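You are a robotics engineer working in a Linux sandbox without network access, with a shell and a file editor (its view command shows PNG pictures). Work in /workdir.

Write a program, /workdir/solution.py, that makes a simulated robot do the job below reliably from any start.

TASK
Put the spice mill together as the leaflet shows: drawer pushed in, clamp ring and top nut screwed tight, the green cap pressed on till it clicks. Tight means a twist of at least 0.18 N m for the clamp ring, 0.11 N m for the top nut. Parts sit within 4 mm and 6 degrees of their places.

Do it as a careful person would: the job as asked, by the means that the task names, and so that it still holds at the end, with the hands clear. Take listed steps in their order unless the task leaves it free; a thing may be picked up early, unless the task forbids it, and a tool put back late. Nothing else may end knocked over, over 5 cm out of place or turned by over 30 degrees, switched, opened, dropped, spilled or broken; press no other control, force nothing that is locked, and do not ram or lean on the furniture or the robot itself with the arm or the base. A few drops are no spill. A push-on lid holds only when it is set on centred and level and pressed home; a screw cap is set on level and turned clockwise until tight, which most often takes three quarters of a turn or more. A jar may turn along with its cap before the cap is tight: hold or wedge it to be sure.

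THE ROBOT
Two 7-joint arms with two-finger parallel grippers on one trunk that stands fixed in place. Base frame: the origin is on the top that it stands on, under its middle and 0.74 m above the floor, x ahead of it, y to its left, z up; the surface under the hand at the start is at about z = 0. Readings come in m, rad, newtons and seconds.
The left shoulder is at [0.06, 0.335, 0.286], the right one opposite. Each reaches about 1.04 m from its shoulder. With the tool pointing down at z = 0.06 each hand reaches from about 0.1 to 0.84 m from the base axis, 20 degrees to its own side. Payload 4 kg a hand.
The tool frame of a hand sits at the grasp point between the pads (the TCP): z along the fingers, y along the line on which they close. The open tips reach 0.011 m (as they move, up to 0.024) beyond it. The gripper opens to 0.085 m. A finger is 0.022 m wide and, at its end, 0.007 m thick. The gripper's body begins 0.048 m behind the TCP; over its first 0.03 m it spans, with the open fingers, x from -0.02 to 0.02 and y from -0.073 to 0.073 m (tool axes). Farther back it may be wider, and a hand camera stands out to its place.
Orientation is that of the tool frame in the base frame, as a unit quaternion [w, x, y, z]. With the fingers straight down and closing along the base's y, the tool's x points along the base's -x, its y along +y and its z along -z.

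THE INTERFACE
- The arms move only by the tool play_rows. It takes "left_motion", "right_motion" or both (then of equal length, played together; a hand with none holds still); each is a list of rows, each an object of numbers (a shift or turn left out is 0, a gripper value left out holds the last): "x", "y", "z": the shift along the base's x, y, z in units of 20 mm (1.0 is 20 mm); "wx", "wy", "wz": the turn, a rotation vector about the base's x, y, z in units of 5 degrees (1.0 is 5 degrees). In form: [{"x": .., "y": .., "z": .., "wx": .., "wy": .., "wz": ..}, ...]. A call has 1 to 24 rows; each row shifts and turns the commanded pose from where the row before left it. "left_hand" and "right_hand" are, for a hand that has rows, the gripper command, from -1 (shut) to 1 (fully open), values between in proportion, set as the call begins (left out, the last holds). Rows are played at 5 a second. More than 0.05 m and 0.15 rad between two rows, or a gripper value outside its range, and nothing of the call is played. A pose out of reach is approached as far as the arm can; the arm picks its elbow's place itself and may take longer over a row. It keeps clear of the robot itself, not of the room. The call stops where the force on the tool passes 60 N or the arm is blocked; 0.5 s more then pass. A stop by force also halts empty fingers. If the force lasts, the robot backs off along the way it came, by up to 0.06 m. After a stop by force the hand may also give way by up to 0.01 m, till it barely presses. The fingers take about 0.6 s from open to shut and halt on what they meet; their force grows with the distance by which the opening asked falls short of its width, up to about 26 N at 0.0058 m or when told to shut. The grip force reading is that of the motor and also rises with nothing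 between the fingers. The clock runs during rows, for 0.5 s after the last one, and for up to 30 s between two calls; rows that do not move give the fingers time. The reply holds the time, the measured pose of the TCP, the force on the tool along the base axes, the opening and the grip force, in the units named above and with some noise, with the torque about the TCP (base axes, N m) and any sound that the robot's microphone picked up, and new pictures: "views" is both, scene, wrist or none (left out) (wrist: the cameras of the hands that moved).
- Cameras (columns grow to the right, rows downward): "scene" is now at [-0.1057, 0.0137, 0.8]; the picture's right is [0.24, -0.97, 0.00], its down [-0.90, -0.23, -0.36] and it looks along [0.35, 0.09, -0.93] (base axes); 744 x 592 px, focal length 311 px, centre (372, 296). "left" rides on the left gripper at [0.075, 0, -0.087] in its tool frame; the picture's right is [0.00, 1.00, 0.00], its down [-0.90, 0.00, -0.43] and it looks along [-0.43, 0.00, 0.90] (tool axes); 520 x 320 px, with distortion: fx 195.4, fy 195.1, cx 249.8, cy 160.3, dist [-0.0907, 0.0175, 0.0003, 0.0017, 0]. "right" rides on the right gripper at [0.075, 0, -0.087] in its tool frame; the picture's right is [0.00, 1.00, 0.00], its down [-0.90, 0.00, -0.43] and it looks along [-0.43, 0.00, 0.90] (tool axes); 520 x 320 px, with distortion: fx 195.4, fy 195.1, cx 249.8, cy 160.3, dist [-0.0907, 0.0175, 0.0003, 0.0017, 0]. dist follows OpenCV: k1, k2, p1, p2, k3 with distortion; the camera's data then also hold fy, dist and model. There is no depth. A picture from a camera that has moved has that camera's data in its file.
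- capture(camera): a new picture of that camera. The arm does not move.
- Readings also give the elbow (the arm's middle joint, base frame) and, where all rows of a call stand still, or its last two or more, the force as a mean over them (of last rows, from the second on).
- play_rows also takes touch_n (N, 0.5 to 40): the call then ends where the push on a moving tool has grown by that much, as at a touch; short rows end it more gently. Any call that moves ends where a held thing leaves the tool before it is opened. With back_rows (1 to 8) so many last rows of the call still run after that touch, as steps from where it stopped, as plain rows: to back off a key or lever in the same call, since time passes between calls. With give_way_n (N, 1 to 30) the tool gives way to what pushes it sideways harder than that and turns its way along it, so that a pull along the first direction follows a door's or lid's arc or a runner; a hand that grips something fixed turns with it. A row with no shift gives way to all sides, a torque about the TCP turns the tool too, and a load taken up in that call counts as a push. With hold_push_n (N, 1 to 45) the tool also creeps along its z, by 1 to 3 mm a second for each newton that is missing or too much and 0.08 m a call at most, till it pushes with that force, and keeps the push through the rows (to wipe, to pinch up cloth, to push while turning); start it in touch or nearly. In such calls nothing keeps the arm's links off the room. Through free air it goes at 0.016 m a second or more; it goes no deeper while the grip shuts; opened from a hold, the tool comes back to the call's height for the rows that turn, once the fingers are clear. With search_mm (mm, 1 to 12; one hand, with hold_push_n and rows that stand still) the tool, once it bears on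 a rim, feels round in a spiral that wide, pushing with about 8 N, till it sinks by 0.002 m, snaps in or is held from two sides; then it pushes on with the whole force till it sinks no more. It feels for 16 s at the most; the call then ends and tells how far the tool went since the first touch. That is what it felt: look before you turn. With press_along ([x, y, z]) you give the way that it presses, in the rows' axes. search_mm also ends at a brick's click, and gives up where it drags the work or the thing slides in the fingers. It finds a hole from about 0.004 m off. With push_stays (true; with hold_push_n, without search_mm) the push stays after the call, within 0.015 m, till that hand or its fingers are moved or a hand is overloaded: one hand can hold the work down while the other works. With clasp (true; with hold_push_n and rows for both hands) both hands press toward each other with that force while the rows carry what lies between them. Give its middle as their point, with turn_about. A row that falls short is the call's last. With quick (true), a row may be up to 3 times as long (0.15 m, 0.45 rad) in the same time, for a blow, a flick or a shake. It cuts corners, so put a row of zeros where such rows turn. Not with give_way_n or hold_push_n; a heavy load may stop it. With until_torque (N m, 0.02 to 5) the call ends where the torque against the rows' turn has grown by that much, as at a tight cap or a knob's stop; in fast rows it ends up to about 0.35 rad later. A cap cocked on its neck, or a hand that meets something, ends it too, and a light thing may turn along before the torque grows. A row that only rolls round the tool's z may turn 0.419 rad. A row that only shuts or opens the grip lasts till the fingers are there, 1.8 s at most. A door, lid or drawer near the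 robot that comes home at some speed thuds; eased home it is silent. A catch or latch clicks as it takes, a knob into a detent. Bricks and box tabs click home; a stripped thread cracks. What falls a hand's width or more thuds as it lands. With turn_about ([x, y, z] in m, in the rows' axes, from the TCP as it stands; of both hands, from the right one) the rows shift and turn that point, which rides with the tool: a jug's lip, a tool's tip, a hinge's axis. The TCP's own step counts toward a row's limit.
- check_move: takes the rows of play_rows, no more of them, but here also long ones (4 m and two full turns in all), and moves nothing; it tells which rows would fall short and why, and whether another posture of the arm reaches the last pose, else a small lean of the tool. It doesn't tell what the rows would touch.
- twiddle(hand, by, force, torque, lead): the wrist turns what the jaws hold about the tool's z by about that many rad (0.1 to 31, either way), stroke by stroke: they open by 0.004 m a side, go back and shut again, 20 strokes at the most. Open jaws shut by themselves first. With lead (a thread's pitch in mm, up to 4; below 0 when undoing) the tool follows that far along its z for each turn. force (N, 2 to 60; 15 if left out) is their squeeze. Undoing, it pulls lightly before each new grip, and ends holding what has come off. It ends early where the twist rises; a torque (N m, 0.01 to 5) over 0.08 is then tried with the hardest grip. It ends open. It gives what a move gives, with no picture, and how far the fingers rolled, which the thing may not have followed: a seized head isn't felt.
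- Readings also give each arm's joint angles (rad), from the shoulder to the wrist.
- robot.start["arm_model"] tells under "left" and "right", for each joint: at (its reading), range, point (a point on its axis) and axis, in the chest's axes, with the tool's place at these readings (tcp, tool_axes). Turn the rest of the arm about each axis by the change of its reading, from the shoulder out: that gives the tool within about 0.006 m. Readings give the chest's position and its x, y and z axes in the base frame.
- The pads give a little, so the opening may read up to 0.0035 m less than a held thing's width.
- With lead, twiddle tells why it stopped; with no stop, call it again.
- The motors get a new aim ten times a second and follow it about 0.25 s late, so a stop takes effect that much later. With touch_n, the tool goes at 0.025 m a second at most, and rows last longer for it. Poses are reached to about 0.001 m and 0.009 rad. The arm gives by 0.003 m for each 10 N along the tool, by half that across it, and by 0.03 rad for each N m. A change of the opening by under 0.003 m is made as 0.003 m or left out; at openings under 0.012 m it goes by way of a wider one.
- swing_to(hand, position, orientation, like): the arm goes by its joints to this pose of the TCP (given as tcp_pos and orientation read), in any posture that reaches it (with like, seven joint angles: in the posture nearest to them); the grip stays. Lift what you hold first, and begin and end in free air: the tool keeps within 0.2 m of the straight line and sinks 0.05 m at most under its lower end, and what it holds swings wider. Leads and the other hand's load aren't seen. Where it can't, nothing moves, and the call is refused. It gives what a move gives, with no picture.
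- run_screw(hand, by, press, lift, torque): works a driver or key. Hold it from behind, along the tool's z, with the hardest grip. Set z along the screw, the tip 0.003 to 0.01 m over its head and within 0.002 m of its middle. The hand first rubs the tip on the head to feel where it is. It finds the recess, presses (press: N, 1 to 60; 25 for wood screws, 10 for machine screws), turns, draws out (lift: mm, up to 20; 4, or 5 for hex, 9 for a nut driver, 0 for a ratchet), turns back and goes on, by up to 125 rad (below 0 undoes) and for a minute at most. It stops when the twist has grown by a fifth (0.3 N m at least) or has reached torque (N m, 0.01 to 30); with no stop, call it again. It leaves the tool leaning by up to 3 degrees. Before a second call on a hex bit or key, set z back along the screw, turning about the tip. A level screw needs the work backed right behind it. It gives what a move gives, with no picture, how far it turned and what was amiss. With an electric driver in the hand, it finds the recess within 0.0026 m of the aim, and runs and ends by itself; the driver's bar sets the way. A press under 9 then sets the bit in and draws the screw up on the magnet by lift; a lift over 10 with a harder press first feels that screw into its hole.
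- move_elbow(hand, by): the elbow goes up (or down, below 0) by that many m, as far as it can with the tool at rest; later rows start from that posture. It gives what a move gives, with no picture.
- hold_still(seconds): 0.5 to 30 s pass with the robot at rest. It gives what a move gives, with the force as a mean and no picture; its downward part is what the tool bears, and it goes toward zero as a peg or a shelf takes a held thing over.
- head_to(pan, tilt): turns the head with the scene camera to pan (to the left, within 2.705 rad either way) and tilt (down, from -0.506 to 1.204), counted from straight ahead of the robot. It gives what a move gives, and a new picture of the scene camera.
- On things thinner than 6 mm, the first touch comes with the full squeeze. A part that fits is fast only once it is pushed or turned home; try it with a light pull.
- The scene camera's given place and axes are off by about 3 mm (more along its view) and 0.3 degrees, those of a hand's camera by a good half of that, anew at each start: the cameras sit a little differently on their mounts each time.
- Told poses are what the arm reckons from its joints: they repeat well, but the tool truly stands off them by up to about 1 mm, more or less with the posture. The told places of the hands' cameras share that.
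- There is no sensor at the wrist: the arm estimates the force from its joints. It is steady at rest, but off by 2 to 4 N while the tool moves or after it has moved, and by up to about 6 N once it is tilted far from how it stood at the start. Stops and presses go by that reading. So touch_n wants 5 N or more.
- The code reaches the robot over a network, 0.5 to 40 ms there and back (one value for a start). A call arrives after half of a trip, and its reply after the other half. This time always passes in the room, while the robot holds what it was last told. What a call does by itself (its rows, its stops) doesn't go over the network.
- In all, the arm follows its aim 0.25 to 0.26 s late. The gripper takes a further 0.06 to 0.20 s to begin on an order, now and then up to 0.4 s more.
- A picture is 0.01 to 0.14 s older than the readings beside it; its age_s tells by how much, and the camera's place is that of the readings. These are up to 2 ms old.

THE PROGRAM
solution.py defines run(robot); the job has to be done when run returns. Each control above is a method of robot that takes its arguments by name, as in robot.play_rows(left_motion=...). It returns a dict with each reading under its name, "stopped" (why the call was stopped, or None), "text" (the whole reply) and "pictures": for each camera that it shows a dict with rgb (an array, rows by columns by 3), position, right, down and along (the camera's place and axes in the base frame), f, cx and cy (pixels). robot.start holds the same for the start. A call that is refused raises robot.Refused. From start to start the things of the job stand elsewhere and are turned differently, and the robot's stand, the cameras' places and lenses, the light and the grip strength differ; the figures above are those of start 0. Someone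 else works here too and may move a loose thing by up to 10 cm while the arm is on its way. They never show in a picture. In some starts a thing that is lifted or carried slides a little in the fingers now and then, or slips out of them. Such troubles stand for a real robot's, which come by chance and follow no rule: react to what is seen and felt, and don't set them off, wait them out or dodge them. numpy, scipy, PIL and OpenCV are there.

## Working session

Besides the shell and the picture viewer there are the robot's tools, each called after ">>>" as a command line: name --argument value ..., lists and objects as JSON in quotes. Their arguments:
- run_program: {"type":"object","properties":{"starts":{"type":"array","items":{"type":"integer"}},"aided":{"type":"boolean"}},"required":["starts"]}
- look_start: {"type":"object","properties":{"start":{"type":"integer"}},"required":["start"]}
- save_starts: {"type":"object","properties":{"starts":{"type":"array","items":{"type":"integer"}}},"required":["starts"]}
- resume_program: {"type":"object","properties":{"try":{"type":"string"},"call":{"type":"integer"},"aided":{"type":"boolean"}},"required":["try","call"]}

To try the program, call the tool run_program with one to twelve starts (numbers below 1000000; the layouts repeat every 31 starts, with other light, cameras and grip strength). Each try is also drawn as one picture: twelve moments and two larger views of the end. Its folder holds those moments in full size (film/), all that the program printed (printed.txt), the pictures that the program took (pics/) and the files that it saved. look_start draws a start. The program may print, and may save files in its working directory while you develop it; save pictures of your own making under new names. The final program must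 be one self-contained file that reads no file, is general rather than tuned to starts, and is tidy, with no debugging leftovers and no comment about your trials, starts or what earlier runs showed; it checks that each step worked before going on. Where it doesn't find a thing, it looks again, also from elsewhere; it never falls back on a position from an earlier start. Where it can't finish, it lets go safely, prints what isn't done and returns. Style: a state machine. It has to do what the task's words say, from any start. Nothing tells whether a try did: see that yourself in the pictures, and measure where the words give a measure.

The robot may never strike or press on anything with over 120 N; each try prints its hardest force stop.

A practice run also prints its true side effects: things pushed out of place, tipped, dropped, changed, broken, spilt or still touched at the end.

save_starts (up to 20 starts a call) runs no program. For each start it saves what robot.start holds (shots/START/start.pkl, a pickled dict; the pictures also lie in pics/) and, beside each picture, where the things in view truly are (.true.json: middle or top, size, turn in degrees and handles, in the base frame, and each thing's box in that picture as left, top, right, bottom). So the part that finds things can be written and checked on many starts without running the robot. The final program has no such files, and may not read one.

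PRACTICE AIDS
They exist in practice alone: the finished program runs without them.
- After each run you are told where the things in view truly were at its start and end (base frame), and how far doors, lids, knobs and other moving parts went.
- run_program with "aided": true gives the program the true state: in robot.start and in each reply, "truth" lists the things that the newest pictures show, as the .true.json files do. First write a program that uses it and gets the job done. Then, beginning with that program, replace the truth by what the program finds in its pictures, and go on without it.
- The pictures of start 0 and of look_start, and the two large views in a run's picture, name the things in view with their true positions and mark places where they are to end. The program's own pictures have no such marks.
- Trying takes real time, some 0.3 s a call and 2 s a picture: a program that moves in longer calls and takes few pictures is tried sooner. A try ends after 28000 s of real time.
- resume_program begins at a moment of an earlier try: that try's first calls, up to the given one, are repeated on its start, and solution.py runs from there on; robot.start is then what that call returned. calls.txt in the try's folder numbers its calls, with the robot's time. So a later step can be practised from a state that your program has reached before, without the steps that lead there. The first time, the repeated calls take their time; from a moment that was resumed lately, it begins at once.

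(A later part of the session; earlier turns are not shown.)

>>> run_program --starts '[31,33,35,36,40,43,44,45]' --aided true

```text
start 31: the program ran to its end; ended at 87 s after 37 calls; force stops 0; side effects: none; picture: runs/028_start31/film.png
truly, at the start (base frame, m): spice mill box middle [0.162, 0.051, 0.049], turned -30.0 degrees; mill drawer middle [0.386, 0.407, 0.032], turned 101.0 degrees; burr ring middle [0.27, 0.29, 0.023], turned -90.0 degrees; mill spindle middle [0.39, 0.22, 0.078], turned -90.0 degrees; mill hopper middle [0.495, -0.066, 0.031], turned -64.0 degrees; hopper lid middle [0.365, -0.298, 0.024], turned -90.0 degrees; thrust washer middle [0.373, 0.276, 0.016], turned -100.0 degrees; mill crank middle [0.167, -0.216, 0.023], turned -114.0 degrees; lock collar middle [0.322, 0.277, 0.016], turned -84.0 degrees; crank knob middle [0.277, -0.343, 0.025], turned 23.0 degrees; clamp ring middle [0.341, 0.036, 0.02], turned -147.0 degrees; top nut middle [0.293, -0.131, 0.021], turned -63.0 degrees; knob cap middle [0.167, -0.113, 0.007], turned 119.0 degrees; spice mill leaflet middle [0.58, 0.26, 0.133], turned -90.0 degrees; white work board middle [0.34, 0.07, 0.012], turned -90.0 degrees
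truly, at the end (base frame, m): spice mill box middle [0.162, 0.051, 0.049], turned -30.0 degrees; mill drawer middle [0.386, 0.407, 0.032], turned 101.0 degrees; burr ring middle [0.27, 0.29, 0.023], turned -90.0 degrees; mill spindle middle [0.39, 0.22, 0.078], turned -90.0 degrees; mill hopper middle [0.495, -0.066, 0.031], turned -64.0 degrees; hopper lid middle [0.365, -0.298, 0.024], turned -90.0 degrees; thrust washer middle [0.373, 0.276, 0.016], turned -100.0 degrees; mill crank middle [0.167, -0.216, 0.023], turned -114.0 degrees; lock collar middle [0.322, 0.277, 0.016], turned -84.0 degrees; crank knob middle [0.277, -0.343, 0.025], turned 23.0 degrees; clamp ring middle [0.341, 0.036, 0.02], turned -147.0 degrees; top nut middle [0.293, -0.131, 0.021], turned -63.0 degrees; knob cap middle [0.167, -0.113, 0.007], turned 119.0 degrees; white work board middle [0.34, 0.07, 0.012], turned -90.0 degrees; yellow t-shirt middle [0.31, -0.497, 0.032], its own corners (two of the hem, then the upper outer ends) [[0.315, -0.576, 0.001], [0.306, -0.504, 0.001], [0.409, -0.448, 0.001], [0.234, -0.552, 0.001]], the middle of its top edge [0.333, -0.413, 0.005], 20% lying open
0 None [(128, np.float64(1.46), 1.9), (-34, np.float64(-0.53), 0.7)]
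1 None [(110, np.float64(1.39), 1.4), (-44, np.float64(-0.56), 1.3)]
2 None [(86, np.float64(1.42), 1.8), (-59, np.float64(-0.53), 1.2)]
3 None [(64, np.float64(1.68), 2.1), (-80, np.float64(-0.39), 1.0)]
4 None [(47, np.float64(1.92), 2.0), (-104, np.float64(-0.2), 0.6)]
39.52867126464844 25.7
skip knob
crank a pose was out of reach
130.07806205749512 87.0

start 33: the program ran to its end; ended at 67 s after 30 calls; force stops 0; side effects: none; picture: runs/028_start33/film.png
truly, at the start (base frame, m): spice mill box middle [0.278, 0.064, 0.053], turned 92.0 degrees; mill drawer middle [0.314, 0.461, 0.032], turned -17.0 degrees; burr ring middle [0.22, 0.34, 0.023], turned -90.0 degrees; mill spindle middle [0.34, 0.27, 0.078], turned -90.0 degrees; mill hopper middle [0.45, -0.11, 0.03], turned 51.0 degrees; hopper lid middle [0.315, -0.248, 0.024], turned -90.0 degrees; thrust washer middle [0.388, 0.129, 0.016], turned -49.0 degrees; mill crank middle [0.215, -0.122, 0.035], turned 28.0 degrees; lock collar middle [0.292, 0.355, 0.016], turned 44.0 degrees; crank knob middle [0.207, -0.331, 0.013], turned -5.0 degrees; clamp ring middle [0.16, 0.086, 0.02], turned -159.0 degrees; top nut middle [0.139, -0.272, 0.014], turned 89.0 degrees; knob cap middle [0.1, -0.105, 0.007], turned 36.0 degrees; spice mill leaflet middle [0.53, 0.31, 0.133], turned -90.0 degrees; white work board middle [0.29, 0.12, 0.012], turned -90.0 degrees
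truly, at the end (base frame, m): spice mill box middle [0.278, 0.064, 0.053], turned 92.0 degrees; mill drawer middle [0.314, 0.461, 0.032], turned -17.0 degrees; burr ring middle [0.22, 0.34, 0.023], turned -90.0 degrees; mill spindle middle [0.34, 0.27, 0.078], turned -90.0 degrees; mill hopper middle [0.45, -0.11, 0.03], turned 51.0 degrees; hopper lid middle [0.315, -0.248, 0.024], turned -90.0 degrees; thrust washer middle [0.388, 0.129, 0.016], turned -49.0 degrees; mill crank middle [0.215, -0.122, 0.035], turned 28.0 degrees; lock collar middle [0.292, 0.355, 0.016], turned 44.0 degrees; crank knob middle [0.207, -0.331, 0.013], turned -5.0 degrees; clamp ring middle [0.16, 0.086, 0.02], turned -159.0 degrees; top nut middle [0.139, -0.272, 0.014], turned 89.0 degrees; knob cap middle [0.1, -0.105, 0.007], turned 36.0 degrees; white work board middle [0.29, 0.12, 0.012], turned -90.0 degrees; checked towel middle [0.275, 0.67, 0.024], its own corners [[0.172, 0.757, 0.005], [0.249, 0.677, 0.001], [0.393, 0.678, 0.001], [0.309, 0.562, 0.002]], 16% lying open; yellow t-shirt middle [0.26, -0.447, 0.032], its own corners (two of the hem, then the upper outer ends) [[0.265, -0.526, 0.001], [0.256, -0.454, 0.001], [0.359, -0.398, 0.001], [0.184, -0.502, 0.001]], the middle of its top edge [0.283, -0.363, 0.005], 20% lying open
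0 None [(134, np.float64(-0.38), 1.2), (-31, np.float64(-0.42), 0.9)]
1 None [(118, np.float64(-0.45), 1.3), (-39, np.float64(-0.45), 1.3)]
2 None [(97, np.float64(-0.58), 1.5), (-51, np.float64(-0.44), 1.3)]
3 None [(74, np.float64(-0.73), 1.0), (-68, np.float64(-0.34), 1.2)]
4 None [(54, np.float64(-0.83), 1.1), (-92, np.float64(-0.16), 1.6)]
44.08597016334534 25.8
skip top nut
skip top nut
103.44937086105347 67.2

start 35: the program ran to its end; ended at 106 s after 38 calls; force stops 0; side effects: none; picture: runs/028_start35/film.png
truly, at the start (base frame, m): spice mill box middle [0.204, 0.043, 0.053], turned -13.0 degrees; mill drawer middle [0.296, 0.401, 0.032], turned -86.0 degrees; burr ring middle [0.267, 0.273, 0.023], turned -177.0 degrees; mill spindle middle [0.39, 0.22, 0.078], turned -90.0 degrees; mill hopper middle [0.419, -0.146, 0.035], turned -123.0 degrees; hopper lid middle [0.364, -0.316, 0.024], turned -55.0 degrees; thrust washer middle [0.448, 0.2, 0.016], turned 50.0 degrees; mill crank middle [0.155, -0.236, 0.023], turned 48.0 degrees; lock collar middle [0.181, 0.293, 0.004], turned 91.0 degrees; crank knob middle [0.209, -0.146, 0.025], turned 74.0 degrees; clamp ring middle [0.181, 0.204, 0.015], turned -48.0 degrees; top nut middle [0.257, -0.334, 0.021], turned -11.0 degrees; knob cap middle [0.135, -0.124, 0.007], turned -76.0 degrees; spice mill leaflet middle [0.58, 0.26, 0.133], turned -90.0 degrees; white work board middle [0.34, 0.07, 0.012], turned -90.0 degrees
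truly, at the end (base frame, m): spice mill box middle [0.204, 0.043, 0.053], turned -13.0 degrees; mill drawer middle [0.296, 0.401, 0.032], turned -86.0 degrees; burr ring middle [0.267, 0.273, 0.023], turned -177.0 degrees; thrust washer middle [0.448, 0.2, 0.016], turned 50.0 degrees; mill crank middle [0.155, -0.236, 0.023], turned 48.0 degrees; lock collar middle [0.181, 0.293, 0.004], turned 91.0 degrees; crank knob middle [0.209, -0.146, 0.025], turned 74.0 degrees; clamp ring middle [0.181, 0.204, 0.015], turned -48.0 degrees; knob cap middle [0.135, -0.124, 0.007], turned -76.0 degrees; white work board middle [0.34, 0.07, 0.012], turned -90.0 degrees; checked towel middle [0.325, 0.62, 0.024], its own corners [[0.222, 0.707, 0.005], [0.299, 0.627, 0.001], [0.443, 0.628, 0.001], [0.359, 0.512, 0.002]], 16% lying open; spice mill leaflet middle [0.58, 0.26, 0.133], turned -90.0 degrees
0 None [(128, np.float64(-0.4), 1.2), (-34, np.float64(-0.37), 1.7)]
1 None [(109, np.float64(-0.5), 0.9), (-43, np.float64(-0.39), 1.2)]
2 None [(86, np.float64(-0.64), 0.9), (-58, np.float64(-0.34), 1.8)]
3 None [(64, np.float64(-0.83), 1.1), (-79, np.float64(-0.2), 1.8)]
4 None [(48, np.float64(-0.81), 1.1), (-103, np.float64(-0.01), 0.9)]
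38.77017879486084 26.1
skip crank
151.1737003326416 105.8

start 36: the program ran to its end; ended at 84 s after 37 calls; force stops 0; side effects: none; picture: runs/028_start36/film.png
truly, at the start (base frame, m): spice mill box middle [0.328, 0.116, 0.053], turned -99.0 degrees; mill drawer middle [0.315, 0.52, 0.032], turned -73.0 degrees; burr ring middle [0.234, 0.381, 0.023], turned -67.0 degrees; mill spindle middle [0.39, 0.32, 0.078], turned -90.0 degrees; mill hopper middle [0.5, -0.017, 0.03], turned 114.0 degrees; hopper lid middle [0.365, -0.198, 0.024], turned -90.0 degrees; thrust washer middle [0.381, 0.393, 0.016], turned 149.0 degrees; mill crank middle [0.242, -0.133, 0.035], turned 94.0 degrees; lock collar middle [0.34, 0.39, 0.016], turned -90.0 degrees; crank knob middle [0.218, -0.286, 0.013], turned 3.0 degrees; clamp ring middle [0.308, 0.328, 0.02], turned 88.0 degrees; top nut middle [0.188, -0.069, 0.015], turned -85.0 degrees; knob cap middle [0.181, -0.171, 0.007], turned 110.0 degrees; spice mill leaflet middle [0.58, 0.36, 0.133], turned -90.0 degrees; white work board middle [0.34, 0.17, 0.012], turned -90.0 degrees
truly, at the end (base frame, m): spice mill box middle [0.328, 0.116, 0.053], turned -99.0 degrees; mill drawer middle [0.315, 0.52, 0.032], turned -73.0 degrees; burr ring middle [0.234, 0.381, 0.023], turned -67.0 degrees; mill spindle middle [0.39, 0.32, 0.078], turned -90.0 degrees; mill hopper middle [0.5, -0.017, 0.03], turned 114.0 degrees; hopper lid middle [0.365, -0.198, 0.024], turned -90.0 degrees; thrust washer middle [0.381, 0.393, 0.016], turned 149.0 degrees; mill crank middle [0.242, -0.133, 0.035], turned 94.0 degrees; lock collar middle [0.34, 0.39, 0.016], turned -90.0 degrees; crank knob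 middle [0.218, -0.286, 0.013], turned 3.0 degrees; clamp ring middle [0.308, 0.328, 0.02], turned 88.0 degrees; top nut middle [0.188, -0.069, 0.015], turned -85.0 degrees; knob cap middle [0.181, -0.171, 0.007], turned 110.0 degrees; white work board middle [0.34, 0.17, 0.012], turned -90.0 degrees; checked towel middle [0.325, 0.72, 0.024], its own corners [[0.222, 0.807, 0.005], [0.299, 0.727, 0.001], [0.443, 0.728, 0.001], [0.359, 0.612, 0.002]], 16% lying open; spice mill leaflet middle [0.58, 0.36, 0.133], turned -90.0 degrees
0 None [(138, np.float64(-0.98), 1.2), (-29, np.float64(-0.3), 0.6)]
1 None [(126, np.float64(-1.06), 1.0), (-35, np.float64(-0.33), 1.2)]
2 None [(107, np.float64(-1.18), 1.6), (-45, np.float64(-0.33), 1.6)]
3 None [(83, np.float64(-1.21), 1.3), (-60, np.float64(-0.27), 1.2)]
4 None [(62, np.float64(-1.12), 1.3), (-82, np.float64(-0.12), 0.7)]
47.36680507659912 27.2
124.00721335411072 83.6

start 40: the program ran to its end; ended at 90 s after 38 calls; force stops 0; side effects: none; picture: runs/028_start40/film.png
truly, at the start (base frame, m): spice mill box middle [0.345, 0.163, 0.053], turned -20.0 degrees; mill drawer middle [0.33, 0.484, 0.032], turned 92.0 degrees; burr ring middle [0.284, 0.35, 0.023], turned 43.0 degrees; mill spindle middle [0.39, 0.27, 0.078], turned -90.0 degrees; mill hopper middle [0.474, -0.098, 0.035], turned 119.0 degrees; hopper lid middle [0.365, -0.248, 0.024], turned -90.0 degrees; thrust washer middle [0.448, 0.351, 0.016], turned 119.0 degrees; mill crank middle [0.181, -0.203, 0.031], turned 2.0 degrees; lock collar middle [0.364, 0.337, 0.016], turned -56.0 degrees; crank knob middle [0.169, -0.163, 0.013], turned -12.0 degrees; clamp ring middle [0.175, 0.128, 0.014], turned -12.0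 degrees; top nut middle [0.251, -0.114, 0.021], turned -126.0 degrees; knob cap middle [0.264, -0.264, 0.019], turned 53.0 degrees; spice mill leaflet middle [0.58, 0.31, 0.133], turned -90.0 degrees; checked towel middle [0.325, 0.67, 0.024], its own corners [[0.222, 0.757, 0.005], [0.299, 0.677, 0.001], [0.443, 0.678, 0.001], [0.359, 0.562, 0.002]], 16% lying open; white work board middle [0.34, 0.12, 0.012], turned -90.0 degrees
truly, at the end (base frame, m): spice mill box middle [0.345, 0.163, 0.053], turned -20.0 degrees; mill drawer middle [0.33, 0.484, 0.032], turned 92.0 degrees; burr ring middle [0.284, 0.35, 0.023], turned 43.0 degrees; mill hopper middle [0.474, -0.098, 0.035], turned 119.0 degrees; hopper lid middle [0.365, -0.248, 0.024], turned -90.0 degrees; thrust washer middle [0.448, 0.351, 0.016], turned 119.0 degrees; mill crank middle [0.181, -0.203, 0.031], turned 2.0 degrees; lock collar middle [0.364, 0.337, 0.016], turned -56.0 degrees; crank knob middle [0.169, -0.163, 0.013], turned -12.0 degrees; clamp ring middle [0.175, 0.128, 0.014], turned -12.0 degrees; top nut middle [0.251, -0.114, 0.021], turned -126.0 degrees; knob cap middle [0.264, -0.264, 0.019], turned 53.0 degrees; white work board middle [0.34, 0.12, 0.012], turned -90.0 degrees; yellow t-shirt middle [0.31, -0.447, 0.032], its own corners (two of the hem, then the upper outer ends) [[0.315, -0.526, 0.001], [0.306, -0.454, 0.001], [0.409, -0.398, 0.001], [0.234, -0.502, 0.001]], the middle of its top edge [0.333, -0.363, 0.005], 20% lying open; spice mill leaflet middle [0.58, 0.31, 0.133], turned -90.0 degrees
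0 None [(134, np.float64(0.21), 1.6), (-31, np.float64(-0.14), 1.0)]
1 None [(119, np.float64(0.12), 1.8), (-38, np.float64(-0.15), 1.5)]
2 None [(97, np.float64(-0.05), 1.7), (-50, np.float64(-0.13), 2.0)]
3 None [(73, np.float64(-0.24), 2.2), (-68, np.float64(-0.03), 1.6)]
4 None [(54, np.float64(-0.37), 2.2), (-92, np.float64(0.15), 1.6)]
45.44101071357727 29.7
133.9438829421997 89.7

start 43: the program ran to its end; ended at 30 s after 15 calls; force stops 0; side effects: none; picture: runs/028_start43/film.png
truly, at the start (base frame, m): spice mill box middle [0.169, -0.046, 0.053], turned -2.0 degrees; mill drawer middle [0.312, 0.378, 0.032], turned -118.0 degrees; burr ring middle [0.153, 0.246, 0.023], turned 126.0 degrees; mill spindle middle [0.34, 0.17, 0.078], turned -90.0 degrees; mill hopper middle [0.37, -0.195, 0.035], turned -74.0 degrees; hopper lid middle [0.327, -0.369, 0.024], turned -162.0 degrees; thrust washer middle [0.339, 0.015, 0.016], turned 69.0 degrees; mill crank middle [0.205, -0.399, 0.035], turned 89.0 degrees; lock collar middle [0.207, 0.237, 0.016], turned 149.0 degrees; crank knob middle [0.255, -0.259, 0.025], turned 149.0 degrees; clamp ring middle [0.284, 0.083, 0.02], turned 118.0 degrees; knob cap middle [0.141, -0.207, 0.008], turned -90.0 degrees; spice mill leaflet middle [0.53, 0.21, 0.133], turned -90.0 degrees; white work board middle [0.29, 0.02, 0.012], turned -90.0 degrees; yellow t-shirt middle [0.26, -0.547, 0.032], its own corners (two of the hem, then the upper outer ends) [[0.265, -0.626, 0.001], [0.256, -0.554, 0.001], [0.359, -0.498, 0.001], [0.184, -0.602, 0.001]], the middle of its top edge [0.283, -0.463, 0.005], 20% lying open
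truly, at the end (base frame, m): spice mill box middle [0.169, -0.046, 0.053], turned -2.0 degrees; mill drawer middle [0.312, 0.378, 0.032], turned -118.0 degrees; burr ring middle [0.153, 0.246, 0.023], turned 126.0 degrees; mill spindle middle [0.34, 0.17, 0.078], turned -90.0 degrees; mill hopper middle [0.37, -0.195, 0.035], turned -74.0 degrees; hopper lid middle [0.327, -0.369, 0.024], turned -162.0 degrees; thrust washer middle [0.339, 0.015, 0.016], turned 69.0 degrees; mill crank middle [0.205, -0.399, 0.035], turned 89.0 degrees; lock collar middle [0.207, 0.237, 0.016], turned 149.0 degrees; crank knob middle [0.255, -0.259, 0.025], turned 149.0 degrees; clamp ring middle [0.284, 0.083, 0.02], turned 118.0 degrees; top nut middle [0.16, -0.412, 0.015], turned 29.0 degrees; knob cap middle [0.141, -0.207, 0.008], turned -90.0 degrees; white work board middle [0.29, 0.02, 0.012], turned -90.0 degrees; yellow t-shirt middle [0.26, -0.547, 0.032], its own corners (two of the hem, then the upper outer ends) [[0.265, -0.626, 0.001], [0.256, -0.554, 0.001], [0.359, -0.498, 0.001], [0.184, -0.602, 0.001]], the middle of its top edge [0.283, -0.463, 0.005], 20% lying open; spice mill leaflet middle [0.53, 0.21, 0.133], turned -90.0 degrees
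0 None [(120, np.float64(0.25), 0.4), (-39, np.float64(-1.8), 1.2)]
1 None [(98, np.float64(0.09), 0.8), (-51, np.float64(-1.68), 1.0)]
2 None [(74, np.float64(-0.1), 0.8), (-68, np.float64(-1.58), 1.1)]
3 None [(54, np.float64(-0.24), 1.1), (-91, np.float64(-1.6), 1.0)]
4 None [(41, np.float64(-0.3), 1.0), (-113, np.float64(-1.78), 0.8)]
45.29521679878235 26.8
skip top nut
skip top nut
skip crank
knob a pose was out of reach
cap a pose was out of reach
skip cap
49.58193588256836 30.1

start 44: the program ran to its end; ended at 107 s after 43 calls; force stops 0; side effects: none; picture: runs/028_start44/film.png
truly, at the start (base frame, m): spice mill box middle [0.191, 0.119, 0.052], turned 66.0 degrees; mill drawer middle [0.341, 0.484, 0.032], turned -114.0 degrees; burr ring middle [0.189, 0.405, 0.018], turned 65.0 degrees; mill spindle middle [0.39, 0.32, 0.078], turned -90.0 degrees; mill hopper middle [0.505, -0.055, 0.03], turned 174.0 degrees; hopper lid middle [0.351, 0.051, 0.024], turned -6.0 degrees; thrust washer middle [0.383, 0.389, 0.016], turned 79.0 degrees; mill crank middle [0.201, -0.12, 0.035], turned -2.0 degrees; lock collar middle [0.321, 0.375, 0.016], turned -179.0 degrees; crank knob middle [0.288, -0.133, 0.025], turned 177.0 degrees; clamp ring middle [0.321, 0.311, 0.02], turned 127.0 degrees; top nut middle [0.294, -0.228, 0.021], turned -3.0 degrees; knob cap middle [0.163, -0.216, 0.008], turned 80.0 degrees; spice mill leaflet middle [0.58, 0.36, 0.133], turned -90.0 degrees; white work board middle [0.34, 0.17, 0.012], turned -90.0 degrees; yellow t-shirt middle [0.31, -0.397, 0.032], its own corners (two of the hem, then the upper outer ends) [[0.315, -0.476, 0.001], [0.306, -0.404, 0.001], [0.409, -0.348, 0.001],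 [0.234, -0.452, 0.001]], the middle of its top edge [0.333, -0.313, 0.005], 20% lying open
truly, at the end (base frame, m): spice mill box middle [0.191, 0.119, 0.052], turned 66.0 degrees; mill drawer middle [0.341, 0.484, 0.032], turned -114.0 degrees; burr ring middle [0.189, 0.405, 0.018], turned 65.0 degrees; mill spindle middle [0.39, 0.32, 0.078], turned -90.0 degrees; mill hopper middle [0.505, -0.055, 0.03], turned 174.0 degrees; hopper lid middle [0.351, 0.051, 0.024], turned -6.0 degrees; thrust washer middle [0.383, 0.389, 0.016], turned 79.0 degrees; mill crank middle [0.201, -0.12, 0.035], turned -2.0 degrees; lock collar middle [0.321, 0.375, 0.016], turned -179.0 degrees; crank knob middle [0.288, -0.133, 0.025], turned 177.0 degrees; clamp ring middle [0.321, 0.311, 0.02], turned 127.0 degrees; top nut middle [0.294, -0.228, 0.021], turned -3.0 degrees; knob cap middle [0.163, -0.216, 0.008], turned 80.0 degrees; white work board middle [0.34, 0.17, 0.012], turned -90.0 degrees; yellow t-shirt middle [0.31, -0.397, 0.032], its own corners (two of the hem, then the upper outer ends) [[0.315, -0.476, 0.001], [0.306, -0.404, 0.001], [0.409, -0.348, 0.001], [0.234, -0.452, 0.001]], the middle of its top edge [0.333, -0.313, 0.005], 20% lying open
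0 None [(139, np.float64(0.22), 1.7), (-28, np.float64(-0.19), 0.2)]
1 None [(127, np.float64(0.16), 1.5), (-35, np.float64(-0.21), 0.5)]
2 None [(108, np.float64(0.03), 1.6), (-45, np.float64(-0.21), 0.7)]
3 None [(84, np.float64(-0.16), 1.4), (-59, np.float64(-0.15), 0.3)]
4 None [(62, np.float64(-0.32), 1.2), (-81, np.float64(-0.0), 0.3)]
46.186421155929565 27.2
skip cap
skip burr ring
skip burr ring
144.1454508304596 107.1

start 45: the program ran to its end; ended at 68 s after 30 calls; force stops 0; side effects: none; picture: runs/028_start45/film.png
truly, at the start (base frame, m): spice mill box middle [0.162, 0.14, 0.049], turned 91.0 degrees; mill drawer middle [0.25, 0.373, 0.032], turned -119.0 degrees; burr ring middle [0.213, 0.251, 0.023], turned 66.0 degrees; mill spindle middle [0.39, 0.17, 0.078], turned -90.0 degrees; mill hopper middle [0.404, -0.178, 0.035], turned -29.0 degrees; hopper lid middle [0.365, -0.348, 0.024], turned -90.0 degrees; thrust washer middle [0.451, 0.101, 0.016], turned 16.0 degrees; mill crank middle [0.183, -0.38, 0.023], turned 113.0 degrees; lock collar middle [0.346, 0.221, 0.016], turned -123.0 degrees; crank knob middle [0.29, -0.225, 0.025], turned 149.0 degrees; clamp ring middle [0.151, -0.028, 0.008], turned 149.0 degrees; top nut middle [0.287, -0.382, 0.021], turned 78.0 degrees; knob cap middle [0.203, -0.186, 0.019], turned -102.0 degrees; spice mill leaflet middle [0.58, 0.21, 0.133], turned -90.0 degrees; white work board middle [0.34, 0.02, 0.012], turned -90.0 degrees
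truly, at the end (base frame, m): spice mill box middle [0.162, 0.14, 0.049], turned 91.0 degrees; mill drawer middle [0.25, 0.373, 0.032], turned -119.0 degrees; burr ring middle [0.213, 0.251, 0.023], turned 66.0 degrees; mill spindle middle [0.39, 0.17, 0.078], turned -90.0 degrees; mill hopper middle [0.404, -0.178, 0.035], turned -29.0 degrees; hopper lid middle [0.365, -0.348, 0.024], turned -90.0 degrees; thrust washer middle [0.451, 0.101, 0.016], turned 16.0 degrees; mill crank middle [0.183, -0.38, 0.023], turned 113.0 degrees; lock collar middle [0.346, 0.221, 0.016], turned -123.0 degrees; crank knob middle [0.29, -0.225, 0.025], turned 149.0 degrees; clamp ring middle [0.151, -0.028, 0.008], turned 149.0 degrees; top nut middle [0.287, -0.382, 0.021], turned 78.0 degrees; knob cap middle [0.203, -0.186, 0.019], turned -102.0 degrees; white work board middle [0.34, 0.02, 0.012], turned -90.0 degrees; yellow t-shirt middle [0.311, -0.547, 0.032], its own corners (two of the hem, then the upper outer ends) [[0.315, -0.626, 0.001], [0.307, -0.554, 0.001], [0.409, -0.498, 0.001], [0.234, -0.602, 0.001]], the middle of its top edge [0.333, -0.463, 0.005], 20% lying open; spice mill leaflet middle [0.58, 0.21, 0.133], turned -90.0 degrees
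0 None [(120, np.float64(0.48), 1.1), (-38, np.float64(-0.85), 1.2)]
1 None [(99, np.float64(0.32), 1.4), (-49, np.float64(-0.95), 1.2)]
2 None [(76, np.float64(0.12), 1.3), (-66, np.float64(-1.0), 0.9)]
3 None [(55, np.float64(0.05), 1.6), (-89, np.float64(-0.91), 0.8)]
4 None [(42, np.float64(-0.03), 1.7), (-112, np.float64(-0.83), 0.8)]
38.15060901641846 25.1
skip crank
103.15494751930237 67.7
```

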